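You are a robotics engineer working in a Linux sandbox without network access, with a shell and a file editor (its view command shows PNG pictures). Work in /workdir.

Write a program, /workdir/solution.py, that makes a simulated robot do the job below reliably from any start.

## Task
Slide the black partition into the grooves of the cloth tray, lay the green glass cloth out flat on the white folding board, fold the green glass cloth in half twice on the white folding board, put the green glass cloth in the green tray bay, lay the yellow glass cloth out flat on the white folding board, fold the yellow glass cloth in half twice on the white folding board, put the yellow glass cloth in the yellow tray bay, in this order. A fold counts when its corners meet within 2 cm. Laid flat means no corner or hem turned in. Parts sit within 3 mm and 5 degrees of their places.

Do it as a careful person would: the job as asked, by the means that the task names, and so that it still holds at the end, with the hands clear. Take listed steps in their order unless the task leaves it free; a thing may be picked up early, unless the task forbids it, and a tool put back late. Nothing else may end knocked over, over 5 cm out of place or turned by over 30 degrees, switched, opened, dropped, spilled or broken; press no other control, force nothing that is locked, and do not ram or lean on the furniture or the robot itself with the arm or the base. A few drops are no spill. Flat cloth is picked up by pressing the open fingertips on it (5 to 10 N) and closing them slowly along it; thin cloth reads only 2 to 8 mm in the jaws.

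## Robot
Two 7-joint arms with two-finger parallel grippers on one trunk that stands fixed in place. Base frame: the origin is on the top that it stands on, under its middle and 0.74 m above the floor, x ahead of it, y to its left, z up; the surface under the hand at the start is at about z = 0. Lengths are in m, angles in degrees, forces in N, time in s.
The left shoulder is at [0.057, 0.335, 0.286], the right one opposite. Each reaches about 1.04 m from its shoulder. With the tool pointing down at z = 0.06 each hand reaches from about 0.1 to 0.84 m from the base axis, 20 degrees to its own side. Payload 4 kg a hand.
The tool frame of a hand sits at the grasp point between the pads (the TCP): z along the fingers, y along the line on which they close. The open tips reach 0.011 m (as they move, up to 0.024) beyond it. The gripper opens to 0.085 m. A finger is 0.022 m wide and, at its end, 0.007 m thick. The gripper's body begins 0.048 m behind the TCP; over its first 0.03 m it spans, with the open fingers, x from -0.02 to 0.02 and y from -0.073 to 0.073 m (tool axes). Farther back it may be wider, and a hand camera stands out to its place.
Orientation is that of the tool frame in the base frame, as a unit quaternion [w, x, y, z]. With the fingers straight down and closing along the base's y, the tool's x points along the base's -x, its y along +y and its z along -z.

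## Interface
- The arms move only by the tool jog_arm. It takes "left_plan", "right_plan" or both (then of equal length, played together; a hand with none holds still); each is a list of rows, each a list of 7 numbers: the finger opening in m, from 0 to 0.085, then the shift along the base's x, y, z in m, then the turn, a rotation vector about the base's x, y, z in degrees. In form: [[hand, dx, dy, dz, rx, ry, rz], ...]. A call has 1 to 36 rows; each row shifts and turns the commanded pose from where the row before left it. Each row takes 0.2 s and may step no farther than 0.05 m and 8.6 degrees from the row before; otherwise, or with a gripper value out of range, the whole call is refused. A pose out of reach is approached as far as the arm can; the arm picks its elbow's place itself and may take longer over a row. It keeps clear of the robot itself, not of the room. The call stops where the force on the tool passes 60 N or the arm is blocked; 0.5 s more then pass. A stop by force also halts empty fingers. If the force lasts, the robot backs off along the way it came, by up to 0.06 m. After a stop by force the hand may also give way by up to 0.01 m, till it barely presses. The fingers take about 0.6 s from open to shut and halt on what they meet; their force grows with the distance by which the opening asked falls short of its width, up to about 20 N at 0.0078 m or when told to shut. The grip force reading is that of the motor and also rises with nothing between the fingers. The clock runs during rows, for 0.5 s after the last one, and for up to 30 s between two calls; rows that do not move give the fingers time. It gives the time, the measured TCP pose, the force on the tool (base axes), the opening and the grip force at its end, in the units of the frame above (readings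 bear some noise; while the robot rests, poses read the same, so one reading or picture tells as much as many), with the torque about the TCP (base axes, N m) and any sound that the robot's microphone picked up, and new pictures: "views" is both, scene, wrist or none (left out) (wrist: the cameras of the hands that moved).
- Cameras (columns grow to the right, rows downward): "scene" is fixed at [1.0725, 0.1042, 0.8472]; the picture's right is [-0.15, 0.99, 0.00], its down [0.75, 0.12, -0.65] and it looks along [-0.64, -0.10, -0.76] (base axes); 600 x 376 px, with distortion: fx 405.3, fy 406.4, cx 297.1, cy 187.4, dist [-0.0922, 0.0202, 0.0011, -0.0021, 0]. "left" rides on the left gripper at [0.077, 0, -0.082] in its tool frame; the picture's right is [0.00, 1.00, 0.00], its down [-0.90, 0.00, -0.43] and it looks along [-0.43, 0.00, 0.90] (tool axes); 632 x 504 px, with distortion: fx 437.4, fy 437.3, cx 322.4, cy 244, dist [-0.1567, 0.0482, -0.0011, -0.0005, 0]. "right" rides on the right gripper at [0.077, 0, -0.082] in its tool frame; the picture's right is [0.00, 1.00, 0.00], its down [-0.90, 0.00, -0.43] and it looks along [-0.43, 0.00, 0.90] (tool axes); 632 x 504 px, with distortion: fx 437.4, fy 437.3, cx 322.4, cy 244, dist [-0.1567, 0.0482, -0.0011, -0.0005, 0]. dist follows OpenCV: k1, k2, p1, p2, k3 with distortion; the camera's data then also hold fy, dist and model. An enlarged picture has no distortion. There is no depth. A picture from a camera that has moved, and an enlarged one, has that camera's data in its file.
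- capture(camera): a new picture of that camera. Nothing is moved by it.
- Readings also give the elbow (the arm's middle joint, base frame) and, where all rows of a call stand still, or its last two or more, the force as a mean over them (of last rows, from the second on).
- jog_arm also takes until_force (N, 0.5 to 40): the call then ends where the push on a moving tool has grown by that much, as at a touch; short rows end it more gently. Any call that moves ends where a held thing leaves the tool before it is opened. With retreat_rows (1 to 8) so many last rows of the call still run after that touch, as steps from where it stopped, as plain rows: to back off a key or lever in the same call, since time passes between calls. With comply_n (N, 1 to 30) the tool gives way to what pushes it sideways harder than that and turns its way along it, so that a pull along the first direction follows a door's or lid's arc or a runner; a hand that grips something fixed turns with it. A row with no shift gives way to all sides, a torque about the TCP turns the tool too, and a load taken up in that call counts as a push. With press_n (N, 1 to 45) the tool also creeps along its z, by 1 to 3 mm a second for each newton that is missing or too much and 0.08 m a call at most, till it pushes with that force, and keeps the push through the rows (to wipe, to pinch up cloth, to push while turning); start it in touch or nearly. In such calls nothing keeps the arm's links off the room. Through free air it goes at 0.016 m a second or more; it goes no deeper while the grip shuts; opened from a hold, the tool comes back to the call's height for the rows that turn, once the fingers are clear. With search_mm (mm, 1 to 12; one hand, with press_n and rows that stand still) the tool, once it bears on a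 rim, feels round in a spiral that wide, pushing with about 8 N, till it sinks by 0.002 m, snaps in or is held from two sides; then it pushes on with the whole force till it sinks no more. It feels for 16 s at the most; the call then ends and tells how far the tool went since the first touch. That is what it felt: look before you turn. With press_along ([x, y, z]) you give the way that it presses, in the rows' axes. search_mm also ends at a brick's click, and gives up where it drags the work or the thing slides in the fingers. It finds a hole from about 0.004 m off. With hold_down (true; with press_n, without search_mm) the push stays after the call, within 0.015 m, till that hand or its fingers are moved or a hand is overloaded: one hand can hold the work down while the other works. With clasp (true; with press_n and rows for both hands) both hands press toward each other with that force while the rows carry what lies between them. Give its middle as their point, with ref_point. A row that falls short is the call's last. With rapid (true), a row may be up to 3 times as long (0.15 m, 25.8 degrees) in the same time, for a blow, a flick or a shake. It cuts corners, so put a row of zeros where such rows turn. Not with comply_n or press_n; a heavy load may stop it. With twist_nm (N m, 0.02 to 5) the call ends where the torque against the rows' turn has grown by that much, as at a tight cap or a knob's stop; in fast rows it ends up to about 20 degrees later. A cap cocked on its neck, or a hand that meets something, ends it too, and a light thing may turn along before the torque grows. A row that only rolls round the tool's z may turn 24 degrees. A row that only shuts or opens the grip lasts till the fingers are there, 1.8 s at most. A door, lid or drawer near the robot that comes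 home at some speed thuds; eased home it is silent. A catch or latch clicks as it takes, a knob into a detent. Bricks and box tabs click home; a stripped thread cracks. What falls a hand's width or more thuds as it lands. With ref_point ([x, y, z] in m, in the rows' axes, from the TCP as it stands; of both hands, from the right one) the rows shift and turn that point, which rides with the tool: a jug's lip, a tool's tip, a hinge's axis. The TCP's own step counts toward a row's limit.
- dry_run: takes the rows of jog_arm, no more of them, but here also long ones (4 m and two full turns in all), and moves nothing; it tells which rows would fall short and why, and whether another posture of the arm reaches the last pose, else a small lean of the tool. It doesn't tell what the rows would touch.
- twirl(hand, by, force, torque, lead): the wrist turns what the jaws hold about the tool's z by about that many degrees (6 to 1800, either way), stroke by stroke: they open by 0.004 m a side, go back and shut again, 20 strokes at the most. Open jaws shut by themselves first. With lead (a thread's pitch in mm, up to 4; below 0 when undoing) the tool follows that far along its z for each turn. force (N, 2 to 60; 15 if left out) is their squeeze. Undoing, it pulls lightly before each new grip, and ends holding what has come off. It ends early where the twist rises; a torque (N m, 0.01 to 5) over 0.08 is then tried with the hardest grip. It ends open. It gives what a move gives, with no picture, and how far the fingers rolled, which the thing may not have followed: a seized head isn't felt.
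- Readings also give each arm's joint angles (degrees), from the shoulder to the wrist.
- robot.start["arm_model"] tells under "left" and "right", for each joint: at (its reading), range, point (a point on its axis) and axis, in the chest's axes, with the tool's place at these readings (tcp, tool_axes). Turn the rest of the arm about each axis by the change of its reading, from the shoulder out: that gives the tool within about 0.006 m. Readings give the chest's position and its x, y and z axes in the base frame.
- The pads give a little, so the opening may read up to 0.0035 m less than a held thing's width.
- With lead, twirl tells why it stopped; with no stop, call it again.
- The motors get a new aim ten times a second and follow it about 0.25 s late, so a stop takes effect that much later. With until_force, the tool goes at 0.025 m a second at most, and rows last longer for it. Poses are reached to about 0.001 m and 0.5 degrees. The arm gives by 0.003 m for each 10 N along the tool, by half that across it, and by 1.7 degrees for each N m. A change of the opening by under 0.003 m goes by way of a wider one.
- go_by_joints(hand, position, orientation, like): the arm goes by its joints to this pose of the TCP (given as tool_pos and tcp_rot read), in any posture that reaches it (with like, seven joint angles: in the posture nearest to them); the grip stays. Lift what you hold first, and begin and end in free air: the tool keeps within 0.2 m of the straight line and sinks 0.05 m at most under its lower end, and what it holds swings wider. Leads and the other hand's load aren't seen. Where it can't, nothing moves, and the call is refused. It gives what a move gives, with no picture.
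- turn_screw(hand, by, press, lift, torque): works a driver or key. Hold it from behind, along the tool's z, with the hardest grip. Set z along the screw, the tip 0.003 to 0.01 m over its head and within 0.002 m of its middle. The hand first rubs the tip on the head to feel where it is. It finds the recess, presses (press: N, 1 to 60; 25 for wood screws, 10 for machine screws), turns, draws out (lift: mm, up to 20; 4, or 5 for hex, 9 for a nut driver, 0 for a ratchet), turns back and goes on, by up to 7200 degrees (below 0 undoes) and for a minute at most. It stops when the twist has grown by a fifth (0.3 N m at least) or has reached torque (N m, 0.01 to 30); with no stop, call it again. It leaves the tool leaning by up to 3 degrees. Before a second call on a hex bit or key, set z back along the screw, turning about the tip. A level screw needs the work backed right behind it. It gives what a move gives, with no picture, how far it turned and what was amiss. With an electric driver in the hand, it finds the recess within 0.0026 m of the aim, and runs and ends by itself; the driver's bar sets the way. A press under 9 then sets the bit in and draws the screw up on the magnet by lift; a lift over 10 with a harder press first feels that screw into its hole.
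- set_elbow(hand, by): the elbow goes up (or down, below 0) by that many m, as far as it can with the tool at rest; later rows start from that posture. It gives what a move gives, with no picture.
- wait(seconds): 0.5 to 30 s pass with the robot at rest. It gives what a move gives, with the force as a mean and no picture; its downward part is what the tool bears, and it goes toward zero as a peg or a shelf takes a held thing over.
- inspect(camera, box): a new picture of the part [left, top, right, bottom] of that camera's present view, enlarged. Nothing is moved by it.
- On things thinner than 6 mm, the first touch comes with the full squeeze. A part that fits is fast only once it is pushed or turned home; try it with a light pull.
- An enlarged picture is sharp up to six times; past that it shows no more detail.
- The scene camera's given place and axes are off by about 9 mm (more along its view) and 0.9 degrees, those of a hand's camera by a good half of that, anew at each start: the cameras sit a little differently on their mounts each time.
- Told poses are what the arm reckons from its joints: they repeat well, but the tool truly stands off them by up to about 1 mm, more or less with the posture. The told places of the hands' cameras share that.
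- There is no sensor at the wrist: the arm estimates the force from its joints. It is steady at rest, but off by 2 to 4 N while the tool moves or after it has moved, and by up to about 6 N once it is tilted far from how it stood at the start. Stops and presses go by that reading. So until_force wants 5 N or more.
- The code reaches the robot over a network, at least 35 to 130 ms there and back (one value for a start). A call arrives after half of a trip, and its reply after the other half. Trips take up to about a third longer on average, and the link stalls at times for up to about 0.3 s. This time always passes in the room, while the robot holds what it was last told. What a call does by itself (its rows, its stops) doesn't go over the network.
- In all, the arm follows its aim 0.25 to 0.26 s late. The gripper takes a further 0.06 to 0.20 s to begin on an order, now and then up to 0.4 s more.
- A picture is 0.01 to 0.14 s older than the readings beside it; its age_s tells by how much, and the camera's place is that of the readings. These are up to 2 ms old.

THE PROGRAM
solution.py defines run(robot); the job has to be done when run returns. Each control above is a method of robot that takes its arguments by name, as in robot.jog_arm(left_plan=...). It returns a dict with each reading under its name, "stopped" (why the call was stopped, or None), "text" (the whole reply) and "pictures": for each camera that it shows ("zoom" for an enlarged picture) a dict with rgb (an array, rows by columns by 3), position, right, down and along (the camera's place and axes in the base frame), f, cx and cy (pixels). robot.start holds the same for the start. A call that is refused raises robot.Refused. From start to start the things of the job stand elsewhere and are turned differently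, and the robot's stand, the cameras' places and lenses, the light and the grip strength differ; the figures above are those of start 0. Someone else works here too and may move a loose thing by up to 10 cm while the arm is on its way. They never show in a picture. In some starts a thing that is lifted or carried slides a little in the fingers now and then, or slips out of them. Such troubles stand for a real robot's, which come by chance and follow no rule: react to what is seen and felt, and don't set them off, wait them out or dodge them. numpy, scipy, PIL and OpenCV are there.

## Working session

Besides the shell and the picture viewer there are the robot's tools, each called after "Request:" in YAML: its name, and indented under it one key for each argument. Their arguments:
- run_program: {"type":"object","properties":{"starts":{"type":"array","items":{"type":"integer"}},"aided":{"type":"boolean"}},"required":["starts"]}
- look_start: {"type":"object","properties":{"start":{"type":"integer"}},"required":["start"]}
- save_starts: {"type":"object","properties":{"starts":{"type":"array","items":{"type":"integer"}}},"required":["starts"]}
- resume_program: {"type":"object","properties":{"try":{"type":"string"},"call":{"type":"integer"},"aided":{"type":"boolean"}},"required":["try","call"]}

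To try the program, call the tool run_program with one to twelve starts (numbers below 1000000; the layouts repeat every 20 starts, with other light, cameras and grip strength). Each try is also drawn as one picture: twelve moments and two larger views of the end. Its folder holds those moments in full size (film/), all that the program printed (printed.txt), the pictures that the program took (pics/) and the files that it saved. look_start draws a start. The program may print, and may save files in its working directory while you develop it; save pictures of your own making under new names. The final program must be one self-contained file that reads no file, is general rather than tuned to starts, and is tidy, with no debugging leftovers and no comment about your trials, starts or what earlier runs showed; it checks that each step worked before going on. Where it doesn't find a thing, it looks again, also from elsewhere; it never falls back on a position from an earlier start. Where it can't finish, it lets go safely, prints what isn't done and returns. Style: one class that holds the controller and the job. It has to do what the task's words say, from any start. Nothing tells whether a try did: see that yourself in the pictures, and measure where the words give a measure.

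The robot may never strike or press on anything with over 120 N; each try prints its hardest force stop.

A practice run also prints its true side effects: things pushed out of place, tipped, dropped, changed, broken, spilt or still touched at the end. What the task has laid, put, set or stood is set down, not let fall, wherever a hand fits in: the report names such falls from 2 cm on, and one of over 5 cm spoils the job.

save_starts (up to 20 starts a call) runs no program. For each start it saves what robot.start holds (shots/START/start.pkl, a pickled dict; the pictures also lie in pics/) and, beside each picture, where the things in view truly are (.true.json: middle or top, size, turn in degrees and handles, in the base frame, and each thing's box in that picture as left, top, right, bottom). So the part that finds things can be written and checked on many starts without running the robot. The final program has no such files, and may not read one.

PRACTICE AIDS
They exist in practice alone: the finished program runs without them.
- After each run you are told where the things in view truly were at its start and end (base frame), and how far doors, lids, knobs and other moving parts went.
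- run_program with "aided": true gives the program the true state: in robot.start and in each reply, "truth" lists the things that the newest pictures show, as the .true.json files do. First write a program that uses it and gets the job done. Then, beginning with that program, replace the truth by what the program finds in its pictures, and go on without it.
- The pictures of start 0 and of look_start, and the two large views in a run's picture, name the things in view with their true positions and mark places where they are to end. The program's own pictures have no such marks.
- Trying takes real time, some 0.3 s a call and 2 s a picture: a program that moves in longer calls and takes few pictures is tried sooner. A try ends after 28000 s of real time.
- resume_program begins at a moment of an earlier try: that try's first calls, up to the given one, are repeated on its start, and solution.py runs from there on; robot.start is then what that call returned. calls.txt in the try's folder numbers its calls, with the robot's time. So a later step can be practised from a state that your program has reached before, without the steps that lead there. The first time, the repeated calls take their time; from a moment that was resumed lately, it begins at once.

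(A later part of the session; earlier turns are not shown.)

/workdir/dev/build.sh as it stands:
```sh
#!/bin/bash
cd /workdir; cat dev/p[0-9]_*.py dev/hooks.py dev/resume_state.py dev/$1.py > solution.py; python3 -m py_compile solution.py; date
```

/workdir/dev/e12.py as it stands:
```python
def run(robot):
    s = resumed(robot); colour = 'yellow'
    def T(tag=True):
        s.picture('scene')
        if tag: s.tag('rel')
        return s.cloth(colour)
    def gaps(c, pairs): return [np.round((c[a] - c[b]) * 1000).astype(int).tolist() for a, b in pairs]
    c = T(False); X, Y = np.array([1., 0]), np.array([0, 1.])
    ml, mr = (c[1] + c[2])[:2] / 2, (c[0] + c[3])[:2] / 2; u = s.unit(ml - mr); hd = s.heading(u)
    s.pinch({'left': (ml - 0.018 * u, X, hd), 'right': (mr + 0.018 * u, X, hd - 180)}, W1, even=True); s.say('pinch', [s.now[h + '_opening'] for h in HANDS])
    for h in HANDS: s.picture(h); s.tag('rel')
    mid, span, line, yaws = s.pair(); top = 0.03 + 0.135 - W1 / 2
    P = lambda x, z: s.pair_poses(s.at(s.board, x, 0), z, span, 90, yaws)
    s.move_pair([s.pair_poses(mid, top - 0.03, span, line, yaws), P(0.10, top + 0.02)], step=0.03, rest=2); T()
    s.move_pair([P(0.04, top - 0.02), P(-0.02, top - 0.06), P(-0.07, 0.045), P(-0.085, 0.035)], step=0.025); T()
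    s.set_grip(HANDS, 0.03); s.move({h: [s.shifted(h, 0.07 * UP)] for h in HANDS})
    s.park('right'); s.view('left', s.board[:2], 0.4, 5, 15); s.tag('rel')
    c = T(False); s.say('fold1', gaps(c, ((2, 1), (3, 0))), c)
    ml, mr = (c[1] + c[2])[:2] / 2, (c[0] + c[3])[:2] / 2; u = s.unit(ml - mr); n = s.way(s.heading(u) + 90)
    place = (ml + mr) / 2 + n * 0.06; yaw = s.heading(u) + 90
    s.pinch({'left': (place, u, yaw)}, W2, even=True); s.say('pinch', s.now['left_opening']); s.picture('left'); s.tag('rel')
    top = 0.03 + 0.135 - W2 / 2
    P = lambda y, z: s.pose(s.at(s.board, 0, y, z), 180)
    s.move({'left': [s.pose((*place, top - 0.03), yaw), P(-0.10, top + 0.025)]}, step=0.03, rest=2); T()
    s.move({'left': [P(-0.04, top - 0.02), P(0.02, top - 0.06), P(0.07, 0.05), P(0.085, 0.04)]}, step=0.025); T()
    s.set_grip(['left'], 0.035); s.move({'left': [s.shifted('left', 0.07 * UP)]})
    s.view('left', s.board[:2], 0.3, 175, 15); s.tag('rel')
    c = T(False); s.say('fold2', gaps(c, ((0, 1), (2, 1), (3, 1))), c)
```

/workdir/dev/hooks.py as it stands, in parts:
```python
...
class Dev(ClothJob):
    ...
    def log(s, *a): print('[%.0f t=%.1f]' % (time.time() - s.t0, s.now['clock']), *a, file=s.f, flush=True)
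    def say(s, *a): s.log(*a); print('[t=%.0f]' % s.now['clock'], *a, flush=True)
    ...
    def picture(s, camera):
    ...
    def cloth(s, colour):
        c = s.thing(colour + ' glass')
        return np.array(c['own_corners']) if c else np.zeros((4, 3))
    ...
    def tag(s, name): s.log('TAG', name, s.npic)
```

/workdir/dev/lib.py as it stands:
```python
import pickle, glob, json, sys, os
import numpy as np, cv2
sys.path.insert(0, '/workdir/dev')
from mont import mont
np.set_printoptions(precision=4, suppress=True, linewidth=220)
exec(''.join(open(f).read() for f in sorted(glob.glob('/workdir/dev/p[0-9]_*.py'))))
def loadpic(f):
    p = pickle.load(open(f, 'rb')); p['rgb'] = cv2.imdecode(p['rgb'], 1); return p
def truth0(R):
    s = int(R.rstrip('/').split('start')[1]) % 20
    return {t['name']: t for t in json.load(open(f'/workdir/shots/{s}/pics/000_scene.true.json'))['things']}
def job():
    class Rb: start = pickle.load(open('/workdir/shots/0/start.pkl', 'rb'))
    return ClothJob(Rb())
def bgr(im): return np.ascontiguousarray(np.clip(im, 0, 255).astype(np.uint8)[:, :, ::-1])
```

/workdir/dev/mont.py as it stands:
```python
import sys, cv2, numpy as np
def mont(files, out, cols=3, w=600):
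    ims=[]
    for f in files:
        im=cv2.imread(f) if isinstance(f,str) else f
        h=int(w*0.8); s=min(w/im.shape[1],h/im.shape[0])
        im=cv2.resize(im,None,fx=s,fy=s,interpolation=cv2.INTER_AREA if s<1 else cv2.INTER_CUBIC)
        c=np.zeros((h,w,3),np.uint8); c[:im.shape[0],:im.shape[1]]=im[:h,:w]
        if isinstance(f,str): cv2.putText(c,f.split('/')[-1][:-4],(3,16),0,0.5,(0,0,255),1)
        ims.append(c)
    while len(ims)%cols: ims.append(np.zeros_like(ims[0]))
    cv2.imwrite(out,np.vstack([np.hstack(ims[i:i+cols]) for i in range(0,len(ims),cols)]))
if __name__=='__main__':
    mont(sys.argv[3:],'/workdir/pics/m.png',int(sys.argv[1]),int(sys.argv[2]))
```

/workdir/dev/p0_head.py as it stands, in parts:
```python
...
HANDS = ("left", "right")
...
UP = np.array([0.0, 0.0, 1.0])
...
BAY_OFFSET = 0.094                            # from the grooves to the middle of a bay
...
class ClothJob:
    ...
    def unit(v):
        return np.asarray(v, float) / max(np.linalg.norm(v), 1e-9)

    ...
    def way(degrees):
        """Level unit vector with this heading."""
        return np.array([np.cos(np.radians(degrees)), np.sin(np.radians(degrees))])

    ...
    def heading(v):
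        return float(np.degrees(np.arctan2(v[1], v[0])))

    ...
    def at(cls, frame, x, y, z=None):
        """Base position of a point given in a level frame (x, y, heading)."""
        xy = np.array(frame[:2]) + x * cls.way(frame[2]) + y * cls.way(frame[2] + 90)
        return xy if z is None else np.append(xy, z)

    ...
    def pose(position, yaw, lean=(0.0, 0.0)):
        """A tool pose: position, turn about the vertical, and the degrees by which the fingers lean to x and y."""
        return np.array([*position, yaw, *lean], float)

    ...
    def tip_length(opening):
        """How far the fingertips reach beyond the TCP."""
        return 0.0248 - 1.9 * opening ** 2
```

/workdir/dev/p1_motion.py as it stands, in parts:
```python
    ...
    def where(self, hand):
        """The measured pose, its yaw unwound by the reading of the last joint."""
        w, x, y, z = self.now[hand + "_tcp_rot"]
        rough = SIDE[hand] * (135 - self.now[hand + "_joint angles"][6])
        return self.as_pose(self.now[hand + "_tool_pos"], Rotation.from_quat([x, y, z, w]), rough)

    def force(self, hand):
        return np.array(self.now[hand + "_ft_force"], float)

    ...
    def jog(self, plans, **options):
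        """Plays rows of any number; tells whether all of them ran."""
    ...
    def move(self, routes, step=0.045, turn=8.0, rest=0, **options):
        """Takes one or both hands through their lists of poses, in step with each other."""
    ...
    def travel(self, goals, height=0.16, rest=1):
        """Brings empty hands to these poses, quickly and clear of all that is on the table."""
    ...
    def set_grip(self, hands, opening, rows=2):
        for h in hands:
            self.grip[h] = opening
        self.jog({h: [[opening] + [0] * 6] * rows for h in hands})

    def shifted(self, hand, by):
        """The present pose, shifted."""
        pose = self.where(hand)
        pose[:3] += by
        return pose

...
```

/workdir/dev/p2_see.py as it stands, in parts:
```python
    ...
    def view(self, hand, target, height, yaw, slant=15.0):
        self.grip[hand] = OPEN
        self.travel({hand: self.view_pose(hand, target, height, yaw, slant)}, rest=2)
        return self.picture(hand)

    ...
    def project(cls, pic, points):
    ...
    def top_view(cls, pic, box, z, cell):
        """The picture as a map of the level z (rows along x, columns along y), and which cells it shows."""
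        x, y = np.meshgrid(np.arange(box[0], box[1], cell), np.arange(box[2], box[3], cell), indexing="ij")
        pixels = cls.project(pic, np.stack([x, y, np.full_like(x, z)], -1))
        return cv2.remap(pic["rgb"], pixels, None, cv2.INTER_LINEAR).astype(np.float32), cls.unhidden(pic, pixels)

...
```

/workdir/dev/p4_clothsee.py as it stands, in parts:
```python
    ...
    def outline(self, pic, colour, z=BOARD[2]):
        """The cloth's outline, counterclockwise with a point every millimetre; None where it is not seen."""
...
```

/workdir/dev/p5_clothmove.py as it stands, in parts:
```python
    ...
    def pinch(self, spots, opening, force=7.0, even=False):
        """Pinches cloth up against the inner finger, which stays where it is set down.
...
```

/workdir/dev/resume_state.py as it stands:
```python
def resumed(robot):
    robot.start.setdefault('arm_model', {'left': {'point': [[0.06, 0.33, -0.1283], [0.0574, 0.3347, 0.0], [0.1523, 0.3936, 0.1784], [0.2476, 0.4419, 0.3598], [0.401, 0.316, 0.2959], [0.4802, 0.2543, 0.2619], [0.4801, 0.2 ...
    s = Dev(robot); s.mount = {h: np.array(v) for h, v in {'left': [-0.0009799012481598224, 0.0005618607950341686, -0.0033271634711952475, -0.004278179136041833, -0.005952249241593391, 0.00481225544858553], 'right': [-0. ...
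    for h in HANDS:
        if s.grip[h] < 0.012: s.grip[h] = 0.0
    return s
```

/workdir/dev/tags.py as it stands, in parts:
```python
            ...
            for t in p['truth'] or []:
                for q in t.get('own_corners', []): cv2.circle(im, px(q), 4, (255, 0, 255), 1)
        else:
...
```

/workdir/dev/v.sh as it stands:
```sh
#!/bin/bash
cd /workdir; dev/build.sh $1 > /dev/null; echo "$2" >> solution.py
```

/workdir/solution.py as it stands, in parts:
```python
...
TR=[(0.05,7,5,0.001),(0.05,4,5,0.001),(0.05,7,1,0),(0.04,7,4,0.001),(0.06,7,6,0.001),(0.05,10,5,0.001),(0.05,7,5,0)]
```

View /workdir/pics/m.png

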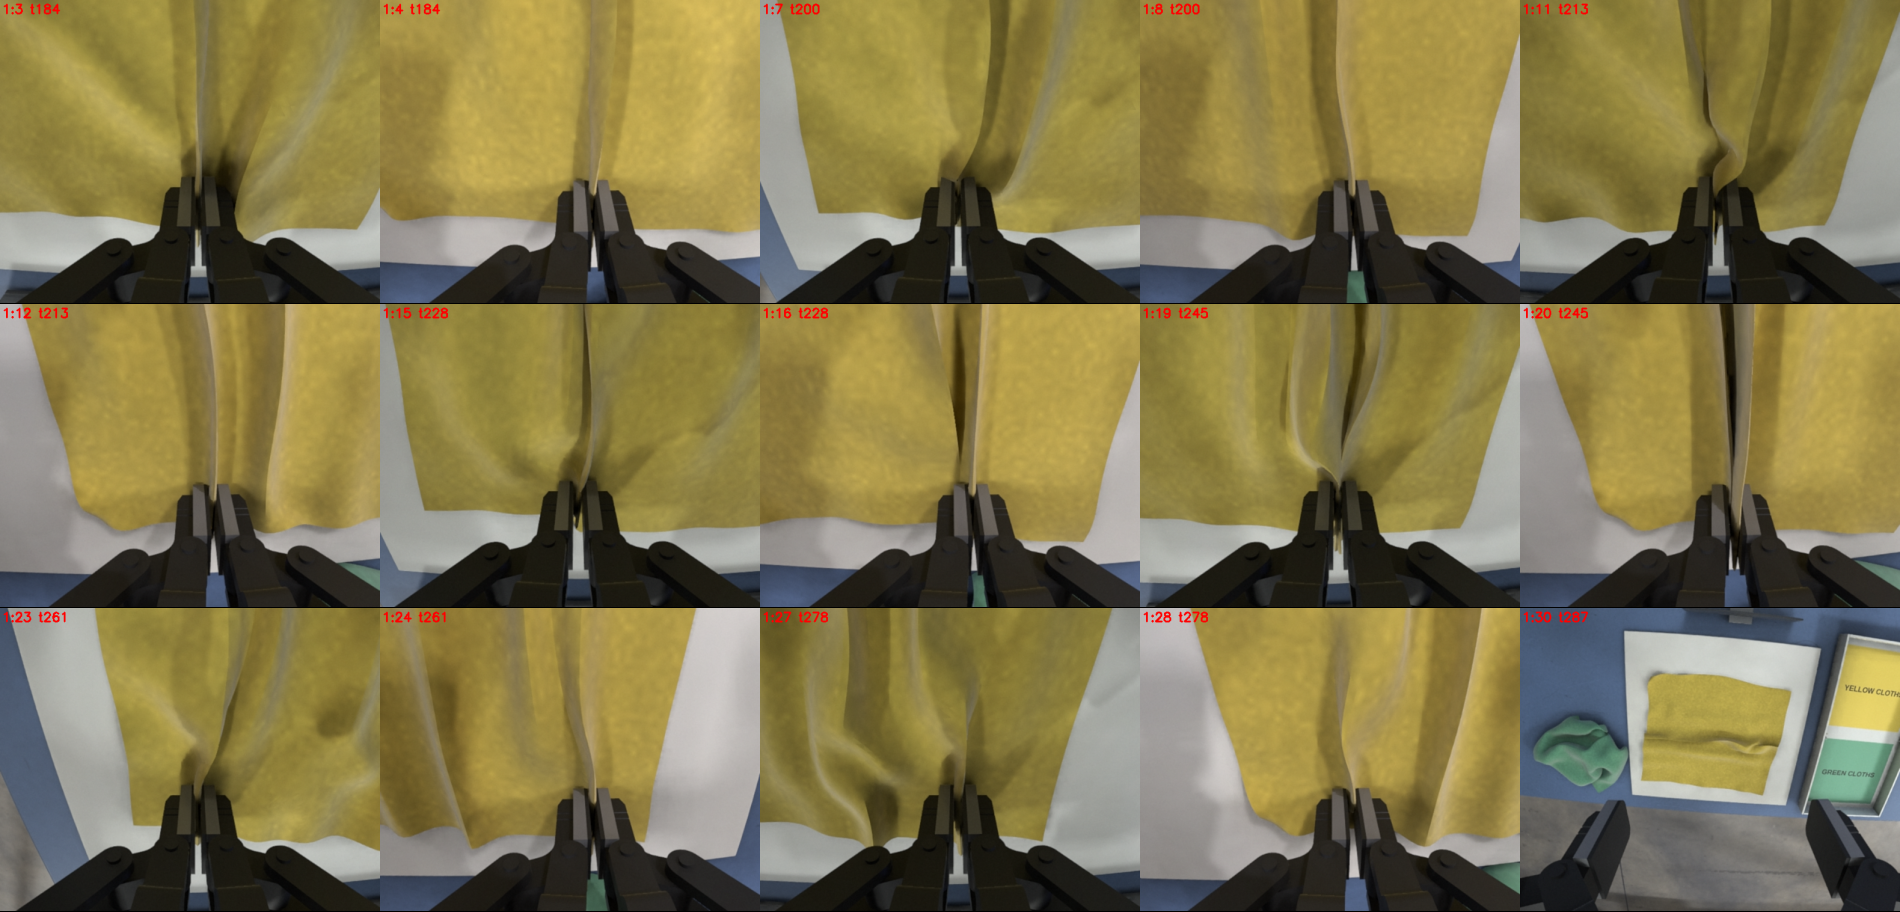

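```bash
cd /workdir/dev; python3 - <<'EOF'
s = open('e12.py').read()
s = s.replace('W1, even=True)', 'W1, F, even=True)').replace('W2, even=True)', 'W2, F2, even=True)')
s = s.replace('''    for h in HANDS: s.picture(h); s.tag('rel')
    mid, span''', '''    s.move({h: [s.shifted(h, 0.04 * UP)] for h in HANDS}, rest=1)
    for h in HANDS: s.picture(h); s.tag('rel')
    c = s.cloth(colour); s.say('lengths', [round(1000 * np.linalg.norm(c[k] - s.where(h)[:3] + 0.025 * UP)) for h, k in (('left', 2), ('left', 1), ('right', 3), ('right', 0))])
    mid, span''')
s += '''    tip = c[:, :2].mean(0); sp = s.where('left')
    ring = s.outline(s.picture('left'), colour, 0.008); ymax = np.percentile(ring[:, 1], 97); xm = (ring[:, 0].min() + ring[:, 0].max()) / 2
    inn = np.array([0, -1.0]); s.pinch({'left': (np.array([xm, ymax - 0.035]), inn, 180)}, 0.05, F2); s.say('pinch', s.now['left_opening']); s.picture('left'); s.tag('rel')
    P = lambda y, z: s.pose(s.at(s.tray, -BAY_OFFSET, y, z), 180)
    s.move({'left': [s.shifted('left', [0, -0.02, 0.12]), P(-0.2, 0.2), P(-0.065, 0.19), P(-0.065, 0.14)]}, step=0.03, rest=2); T()
    s.move({'left': [P(-0.03, 0.11), P(0.01, 0.075), P(0.035, 0.045), P(0.04, 0.038)]}, step=0.02); T()
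    s.set_grip(['left'], 0.035); s.move({'left': [s.shifted('left', 0.08 * UP)]})
    s.view('left', s.at(s.tray, -BAY_OFFSET, 0), 0.28, 175, 15); s.tag('rel')
    c = T(False); s.say('bay', gaps(c, ((0, 1), (2, 1), (3, 1))), c)
'''
open('e12.py', 'w').write(s)
EOF
./v.sh e12 "W1=0.05; W2=0.055; F=4; F2=5"
```

```text
(no output)
```

Request:
resume_program:
  try: "013_start1"
  call: 110
  aided: true

```text
start 1: the program ran to its end; ended at 243 s after 47 calls; force stops 0; side effects: none; picture: runs/018_start1/film.png
truly, at the start (base frame, m): partition middle [0.32, 0.13, 0.03], turned 90.0 degrees; green glass cloth middle [0.609, -0.178, 0.016], its own corners [[0.603, -0.2, 0.001], [0.715, -0.158, 0.001], [0.601, -0.176, 0.003], [0.593, -0.166, 0.003]], 36% lying open; white folding board top [0.535, 0.105, 0.005], turned 90.0 degrees; green tray bay top [0.614, 0.415, 0.004], turned 90.0 degrees; yellow glass cloth middle [0.338, -0.277, 0.014], its own corners [[0.258, -0.239, 0.003], [0.375, -0.214, 0.001], [0.255, -0.307, 0.001], [0.252, -0.222, 0.001]], 30% lying open; yellow tray bay top [0.426, 0.415, 0.004], turned 90.0 degrees; cloth tray middle [0.52, 0.415, 0.018], turned 90.0 degrees
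truly, at the end (base frame, m): partition middle [0.32, 0.13, 0.03], turned 90.0 degrees; green glass cloth middle [0.609, -0.178, 0.016], its own corners [[0.603, -0.2, 0.001], [0.715, -0.158, 0.001], [0.601, -0.176, 0.003], [0.593, -0.166, 0.003]], 36% lying open; white folding board top [0.535, 0.105, 0.005], turned 90.0 degrees; green tray bay top [0.614, 0.415, 0.004], turned 90.0 degrees; yellow glass cloth middle [0.416, 0.412, 0.013], its own corners [[0.495, 0.335, 0.005], [0.494, 0.374, 0.005], [0.429, 0.322, 0.005], [0.465, 0.35, 0.005]], 28% lying open; yellow tray bay top [0.426, 0.415, 0.004], turned 90.0 degrees; cloth tray middle [0.52, 0.415, 0.018], turned 90.0 degrees; box of nitrile gloves middle [0.07, 0.52, 0.033], turned 85.0 degrees
[t=185] pinch [0.0024, 0.0027]
[t=187] lengths [84, 108, 98, 112]
[t=199] fold1 [[-78, 27, -2], [-26, 32, 10]] [[ 0.577 -0.025  0.006]
 [ 0.568  0.241  0.008]
 [ 0.49   0.268  0.006]
 [ 0.551  0.007  0.016]]
[t=214] pinch 0.0041
[t=224] fold2 [[-16, -50, 0], [-77, -57, 0], [-35, -27, 1]] [[0.614 0.066 0.006]
 [0.63  0.116 0.006]
 [0.553 0.059 0.006]
 [0.595 0.089 0.007]]
[t=231] pinch 0.0032
[t=242] bay [[1, -39, 0], [-65, -52, 0], [-29, -24, 0]] [[0.495 0.335 0.005]
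 [0.494 0.374 0.005]
 [0.429 0.322 0.005]
 [0.465 0.35  0.005]]
```

```bash
cd /workdir/dev; python3 tags.py 5 400 rel 018_start1; grep -n "NOTE" ../runs/018_start1/log.txt | cut -c1-230 | head
```

```text
(no output)
```

View /workdir/pics/m.png

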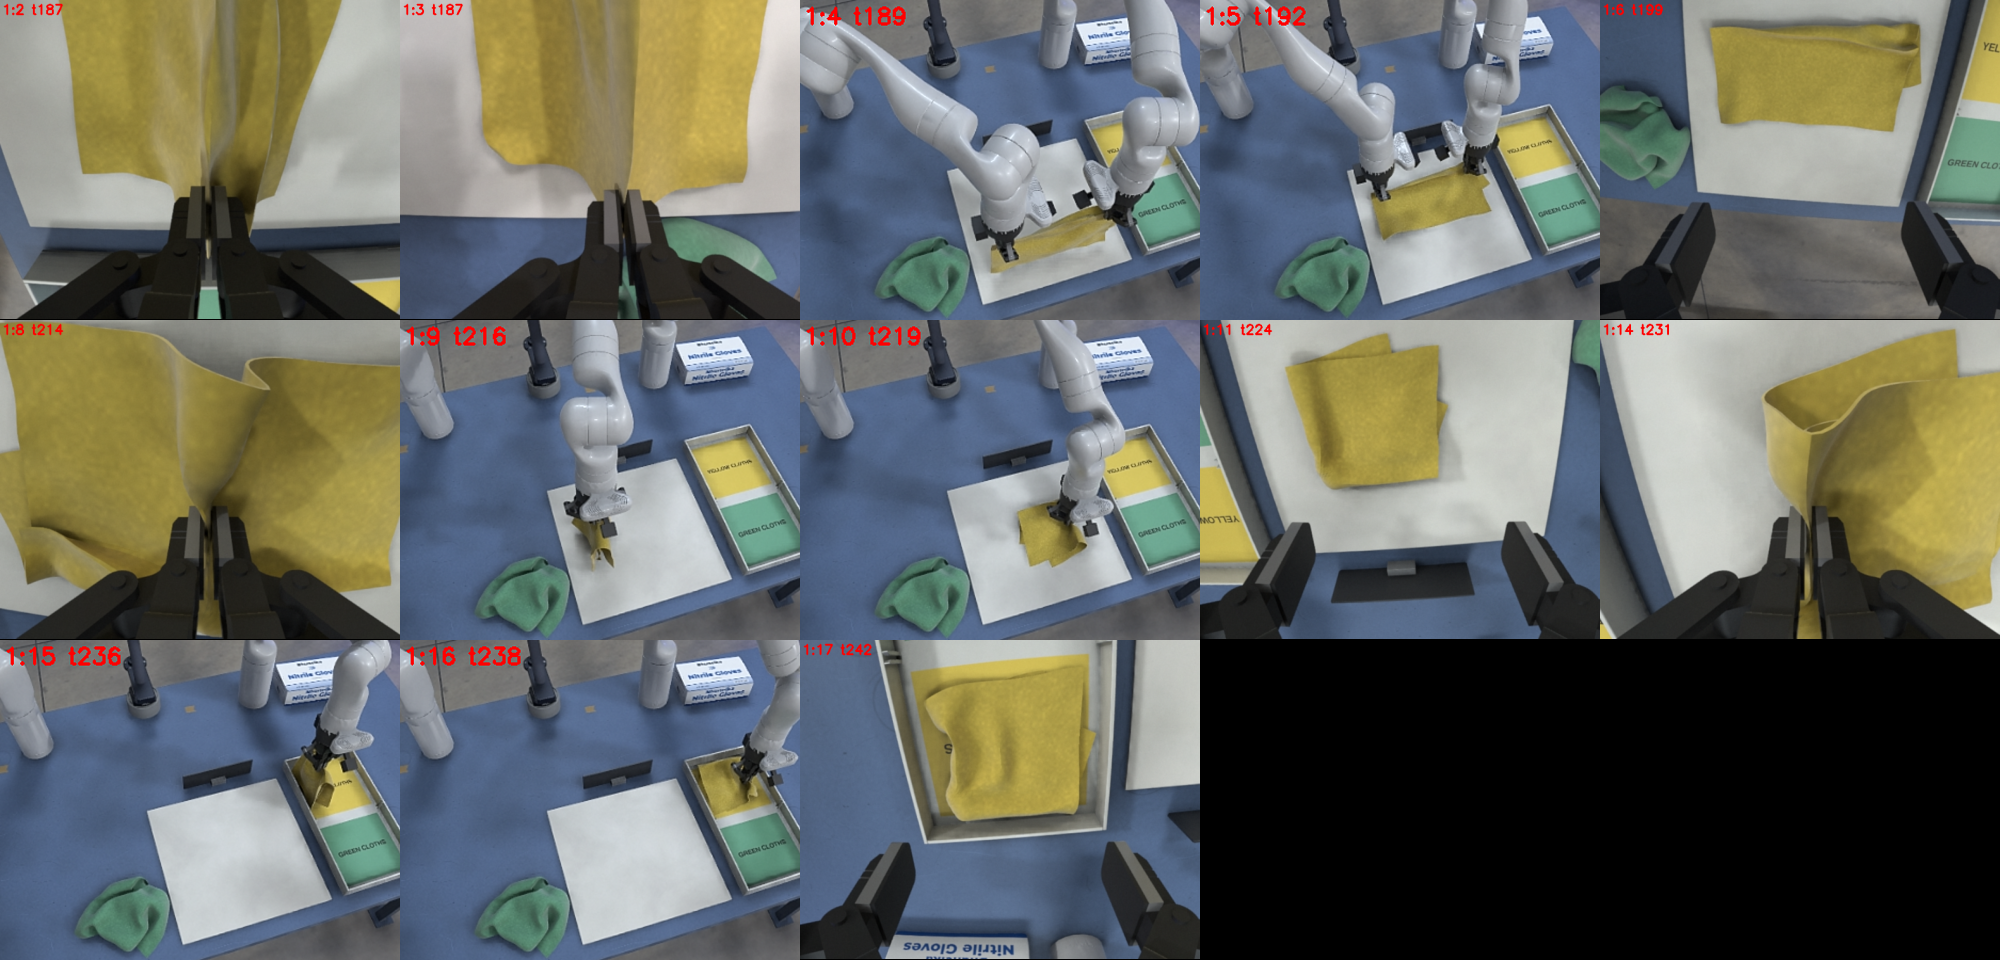

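```bash
cd /workdir/dev; cat > e14.py <<'EOF'
def run(robot):
    s = resumed(robot); colour = 'yellow'
    def T(): s.picture('scene'); return s.cloth(colour)
    c0 = c = T(); w = 0.05
    ml, mr = (c[1] + c[2])[:2] / 2, (c[0] + c[3])[:2] / 2; u = s.unit(ml - mr); hd = s.heading(u)
    down = s.pose((*(ml - 0.018 * u), 0.008 + s.tip_length(w)), hd); s.grip['left'] = w
    s.travel({'left': down + [0, 0, 0.04, 0, 0, 0]}, height=0.07)
    s.travel({'right': s.pose((0.556, 0.03, 0.05), -270, (0, 45))})
    def shot():
        p = s.picture('right'); s.tag('rel'); q = s.project(p, s.where('left')[:3] - 0.015 * UP)
        s.log('at', q); s.say(s.now['left_opening'], s.where('left')[:3], s.force('left'), np.round((s.cloth(colour) - c0)[[2, 1], 0] * 1000))
    s.move({'left': [down]}, step=0.02); shot()
    s.jog({'left': [[w] + [0] * 6] * 3}, press_n=5); shot()
    for o in (0.04, 0.03, 0.02, 0.0):
        s.jog({'left': [[o] + [0] * 6]}, press_n=5); shot()
    s.grip['left'] = 0; s.pressed['left'] = 5
    s.move({'left': [s.shifted('left', 0.02 * UP)]}); shot()
    s.move({'left': [s.shifted('left', 0.03 * UP)]}); shot()
EOF
./v.sh e14 ""
```

```text
(no output)
```

Request:
resume_program:
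  try: "013_start1"
  call: 110
  aided: true

```text
start 1: the program ran to its end; ended at 190 s after 19 calls; force stops 0; side effects: cloth yellow is still touched; picture: runs/019_start1/film.png
truly, at the start (base frame, m): partition middle [0.32, 0.13, 0.03], turned 90.0 degrees; green glass cloth middle [0.609, -0.178, 0.016], its own corners [[0.603, -0.2, 0.001], [0.715, -0.158, 0.001], [0.601, -0.176, 0.003], [0.593, -0.166, 0.003]], 36% lying open; white folding board top [0.535, 0.105, 0.005], turned 90.0 degrees; green tray bay top [0.614, 0.415, 0.004], turned 90.0 degrees; yellow glass cloth middle [0.338, -0.277, 0.014], its own corners [[0.258, -0.239, 0.003], [0.375, -0.214, 0.001], [0.255, -0.307, 0.001], [0.252, -0.222, 0.001]], 30% lying open; yellow tray bay top [0.426, 0.415, 0.004], turned 90.0 degrees; cloth tray middle [0.52, 0.415, 0.018], turned 90.0 degrees
truly, at the end (base frame, m): partition middle [0.32, 0.13, 0.03], turned 90.0 degrees; green glass cloth middle [0.609, -0.178, 0.016], its own corners [[0.603, -0.2, 0.001], [0.715, -0.158, 0.001], [0.601, -0.176, 0.003], [0.593, -0.166, 0.003]], 36% lying open; white folding board top [0.535, 0.105, 0.005], turned 90.0 degrees; green tray bay top [0.614, 0.415, 0.004], turned 90.0 degrees; yellow glass cloth middle [0.554, 0.112, 0.017], its own corners [[0.683, -0.033, 0.006], [0.654, 0.241, 0.01], [0.483, 0.267, 0.013], [0.417, 0.005, 0.006]], 85% lying open; yellow tray bay top [0.426, 0.415, 0.004], turned 90.0 degrees; cloth tray middle [0.52, 0.415, 0.018], turned 90.0 degrees
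[t=180] 0.0505 [0.5576 0.2128 0.0278] [0.7 1.1 1.2] [0. 1.]
[t=181] 0.0505 [0.5577 0.2129 0.0275] [-0.6  1.   5.1] [0. 1.]
[t=183] 0.0392 [0.5587 0.2129 0.0291] [1.8 0.3 5.9] [ 5. -3.]
[t=184] 0.0297 [0.5583 0.2128 0.03  ] [2.1 0.  5.3] [ 9. -9.]
[t=186] 0.02 [0.5582 0.213  0.0311] [ 1.4 -0.8  4.5] [ 13. -15.]
[t=187] 0.0027 [0.558  0.2132 0.0316] [2.  1.3 5.7] [ 52. -20.]
[t=188] 0.0027 [0.5574 0.2133 0.0494] [ 0.8  1.1 -1.5] [ 49. -20.]
[t=190] 0.0027 [0.5578 0.2129 0.0797] [ 0.5 -0.1 -0.8] [ 60. -38.]
```

```bash
cd /workdir/dev; cat > t.py <<'EOF'
from lib import *
R = '/workdir/runs/019_start1/'; ims = []; J = job()
for n in range(2, 10):
    p = loadpic(R + 'p%03d.pkl' % n); im = bgr(p['rgb']); u, v = J.project(p, p['poses']['left'][:3] - 0.015 * UP).astype(int)
    ims.append(im[max(v - 90, 0):v + 90, max(u - 130, 0):u + 130])
mont(ims, '/workdir/pics/m.png', 4, 480)
EOF
python3 t.py
```

```text
(no output)
```

View /workdir/pics/m.png

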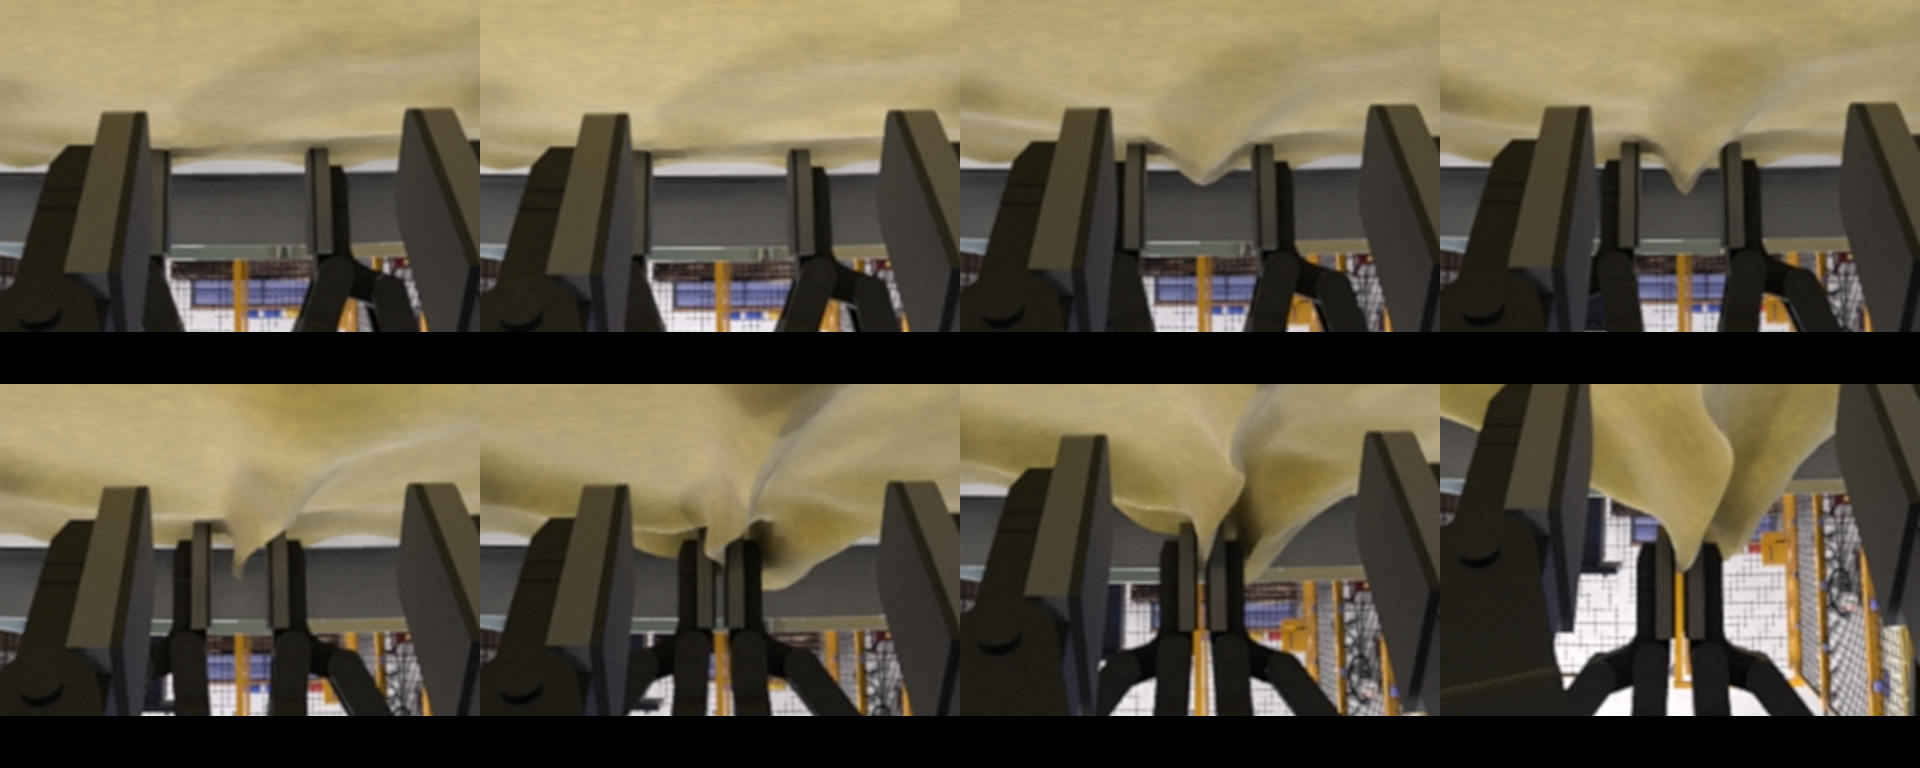

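```bash
cd /workdir/dev; cat > e13.py <<'EOF'
def run(robot):
    s = resumed(robot); colour = 'yellow'
    def T(): s.picture('scene'); return s.cloth(colour)
    c = T()
    for n, (w, force, inset, rows) in enumerate(TR):
        c0 = c; ml, mr = (c[1] + c[2])[:2] / 2, (c[0] + c[3])[:2] / 2; u = s.unit(ml - mr); hd = s.heading(u); ex = s.way(hd - 90)
        down = {'left': s.pose((*(ml - inset * u), 0.008 + s.tip_length(w)), hd), 'right': s.pose((*(mr + inset * u), 0.008 + s.tip_length(w)), hd - 180)}
        s.grip = {h: w for h in HANDS}
        s.travel({h: p + [0, 0, 0.03, 0, 0, 0] for h, p in down.items()}, height=0.06); s.move({h: [p] for h, p in down.items()}, step=0.02)
        t = s.now['clock']
        s.jog({h: [[w] + [0] * 6] * 2 + [[w * k / rows, 0, 0, 0, 0, 0, 0] for k in range(rows - 1, -1, -1)] for h in HANDS}, press_n=force)
        t = s.now['clock'] - t; o = [s.now[h + '_opening'] for h in HANDS]
        for h in HANDS: s.picture(h); s.tag('rel'); s.pressed[h] = force
        c = s.cloth(colour); d1 = np.round((c - c0)[:, :2] @ ex * 1000).astype(int)
        s.jog({h: [[w * k / 2, 0, 0, 0, 0, 0, 0] for k in range(1, 3)] + [[w + 0.008, 0, 0, 0, 0, 0, 0]] for h in HANDS}, press_n=7)
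        s.grip = {h: w + 0.008 for h in HANDS}; s.pressed = {h: 7 for h in HANDS}
        s.move({h: [s.shifted(h, 0.03 * UP)] for h in HANDS}); c = T()
        d2 = np.round((c - c0)[:, :2] @ ex * 1000).astype(int)
        s.say((w, force, inset, rows), 'dt %.1f' % t, o, 'L', d1[[2, 1]], 'R', d1[[3, 0]], 'back', d2[[2, 1, 3, 0]])
EOF
./v.sh e13 "TR=[(0.05,6,0.008,3),(0.05,6,0.03,3),(0.036,6,0.018,3),(0.036,6,0.008,2),(0.05,6,0.018,3),(0.065,6,0.018,3),(0.028,6,0.012,2), (0.05,6,0.008,3)]"
```

```text
(no output)
```

Request:
resume_program:
  try: "013_start1"
  call: 110
  aided: true

```text
start 1: the program ran to its end; ended at 274 s after 65 calls; force stops 0; side effects: none; picture: runs/020_start1/film.png
truly, at the start (base frame, m): partition middle [0.32, 0.13, 0.03], turned 90.0 degrees; green glass cloth middle [0.609, -0.178, 0.016], its own corners [[0.603, -0.2, 0.001], [0.715, -0.158, 0.001], [0.601, -0.176, 0.003], [0.593, -0.166, 0.003]], 36% lying open; white folding board top [0.535, 0.105, 0.005], turned 90.0 degrees; green tray bay top [0.614, 0.415, 0.004], turned 90.0 degrees; yellow glass cloth middle [0.338, -0.277, 0.014], its own corners [[0.258, -0.239, 0.003], [0.375, -0.214, 0.001], [0.255, -0.307, 0.001], [0.252, -0.222, 0.001]], 30% lying open; yellow tray bay top [0.426, 0.415, 0.004], turned 90.0 degrees; cloth tray middle [0.52, 0.415, 0.018], turned 90.0 degrees
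truly, at the end (base frame, m): partition middle [0.32, 0.13, 0.03], turned 90.0 degrees; green glass cloth middle [0.609, -0.178, 0.016], its own corners [[0.603, -0.2, 0.001], [0.715, -0.158, 0.001], [0.601, -0.176, 0.003], [0.593, -0.166, 0.003]], 36% lying open; white folding board top [0.535, 0.105, 0.005], turned 90.0 degrees; green tray bay top [0.614, 0.415, 0.004], turned 90.0 degrees; yellow glass cloth middle [0.556, 0.089, 0.007], its own corners [[0.664, -0.065, 0.006], [0.706, 0.208, 0.008], [0.434, 0.232, 0.008], [0.433, -0.035, 0.006]], 95% lying open; cloth tray middle [0.52, 0.415, 0.018], turned 90.0 degrees
[t=186] (0.05, 6, 0.008, 3) dt 7.3 [0.0027, 0.0076] L [ 18 -16] R [ 23 -24] back [ 0  6 15 -5]
[t=199] (0.05, 6, 0.03, 3) dt 7.4 [0.0081, 0.0024] L [ 24 -19] R [17 -6] back [0 1 7 7]
[t=213] (0.036, 6, 0.018, 3) dt 7.4 [0.0027, 0.0035] L [ 19 -18] R [ 32 -23] back [ 2 -1 14 -4]
[t=226] (0.036, 6, 0.008, 2) dt 6.9 [0.0027, 0.0027] L [ 19 -15] R [-15 -10] back [  4   1 -16   3]
[t=237] (0.05, 6, 0.018, 3) dt 3.6 [0.0024, 0.0127] L [ 19 -16] R [ 10 -16] back [2 6 7 4]
[t=255] (0.065, 6, 0.018, 3) dt 12.2 [0.0032, 0.0124] L [ 36 -32] R [ 10 -24] back [12 -4  0 -3]
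[t=264] (0.028, 6, 0.012, 2) dt 3.1 [0.0024, 0.0019] L [14 -8] R [ -7 -32] back [ -1   4 -15 -30]
[t=274] (0.05, 6, 0.008, 3) dt 3.5 [0.0024, 0.0097] L [ 18 -13] R [25  3] back [-8  1 -1  2]
```

```bash
cd /workdir/dev; python3 tags.py 6 320 rel 020_start1; grep -n "NOTE" ../runs/020_start1/log.txt | cut -c1-230 | head
```

```text
(no output)
```

View /workdir/pics/m.png

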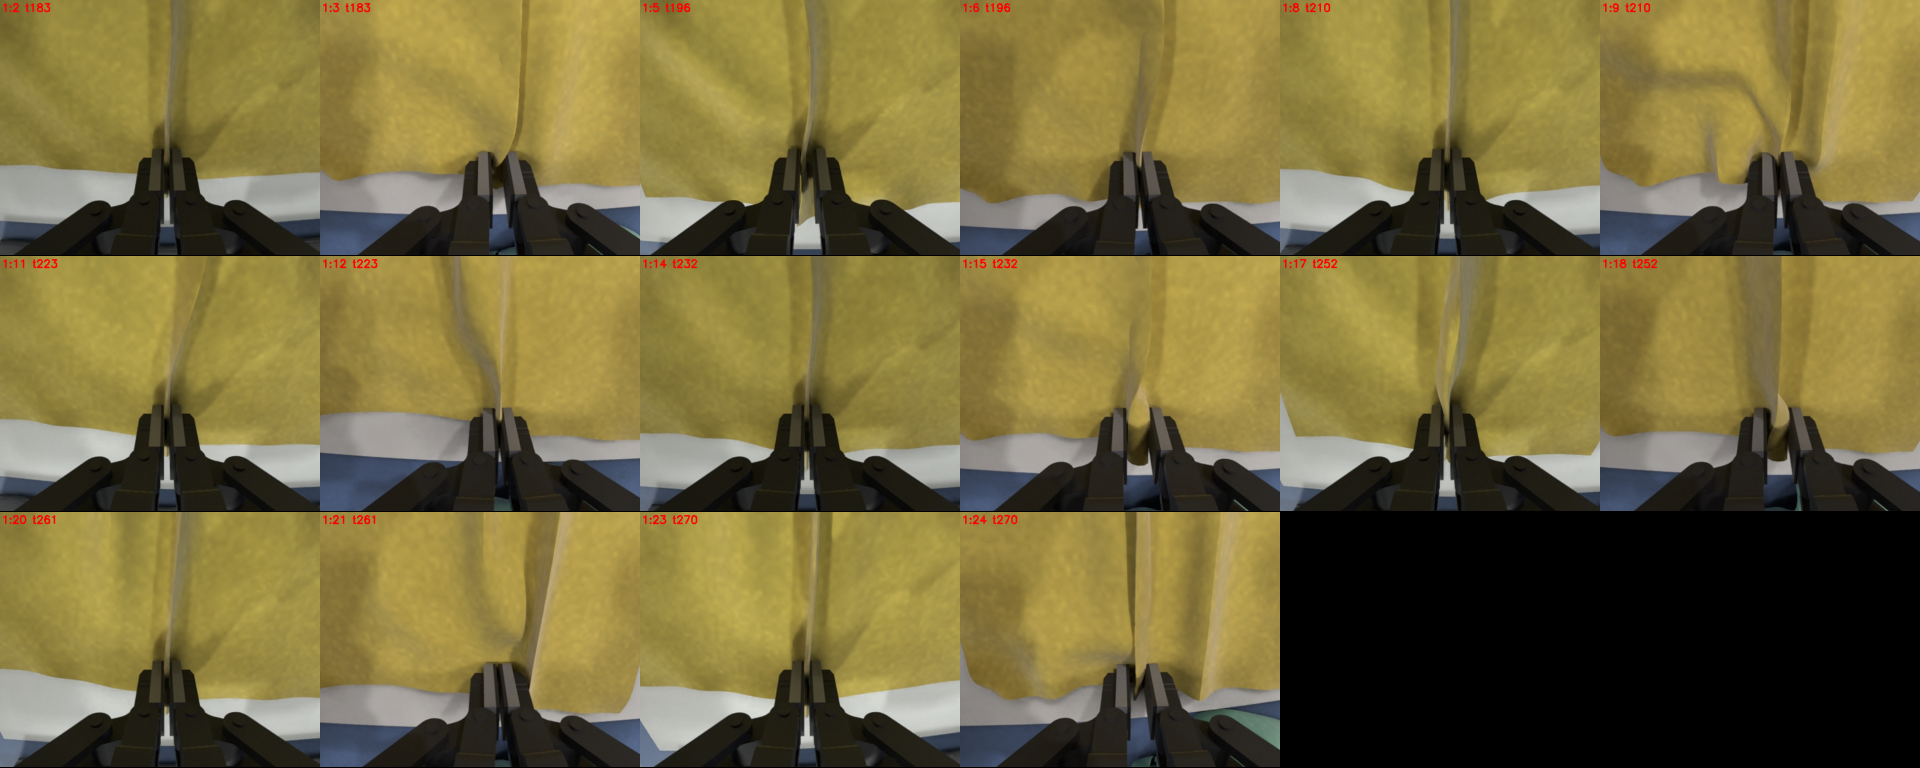

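```bash
cd /workdir/dev; cat > t.py <<'EOF'
from lib import *
ims = []; J = job()
for R, n in ((1, 39), (2, 41), (2, 47), (3, 36), (3, 41), (4, 33), (4, 38)):
    p = loadpic('/workdir/runs/013_start%d/p%03d.pkl' % (R, n)); col = ('green', 'yellow')[R % 2]
    c = np.array([t['own_corners'] for t in p['truth'] if t['name'].startswith(col + ' gl')][0])
    for q in c[np.argsort(np.arctan2(*(c - c.mean(0))[:, :2].T))]:
        m = q[:2] + J.unit(c.mean(0)[:2] - q[:2]) * 0.01; box = (m[0] - 0.04, m[0] + 0.04, m[1] - 0.05, m[1] + 0.05)
        im = bgr(J.top_view(p, box, 0.006, 0.0004)[0]); cv2.circle(im, (int((q[1] - box[2]) / .0004), int((q[0] - box[0]) / .0004)), 3, (255, 0, 255), 1)
        cv2.putText(im, '%d:%d z%.0f' % (R, n, q[2] * 1000 - 6), (3, 16), 0, 0.5, (0, 0, 255), 1); ims.append(im)
mont(ims, '/workdir/pics/m.png', 8, 240)
EOF
python3 t.py
```

```text
(no output)
```

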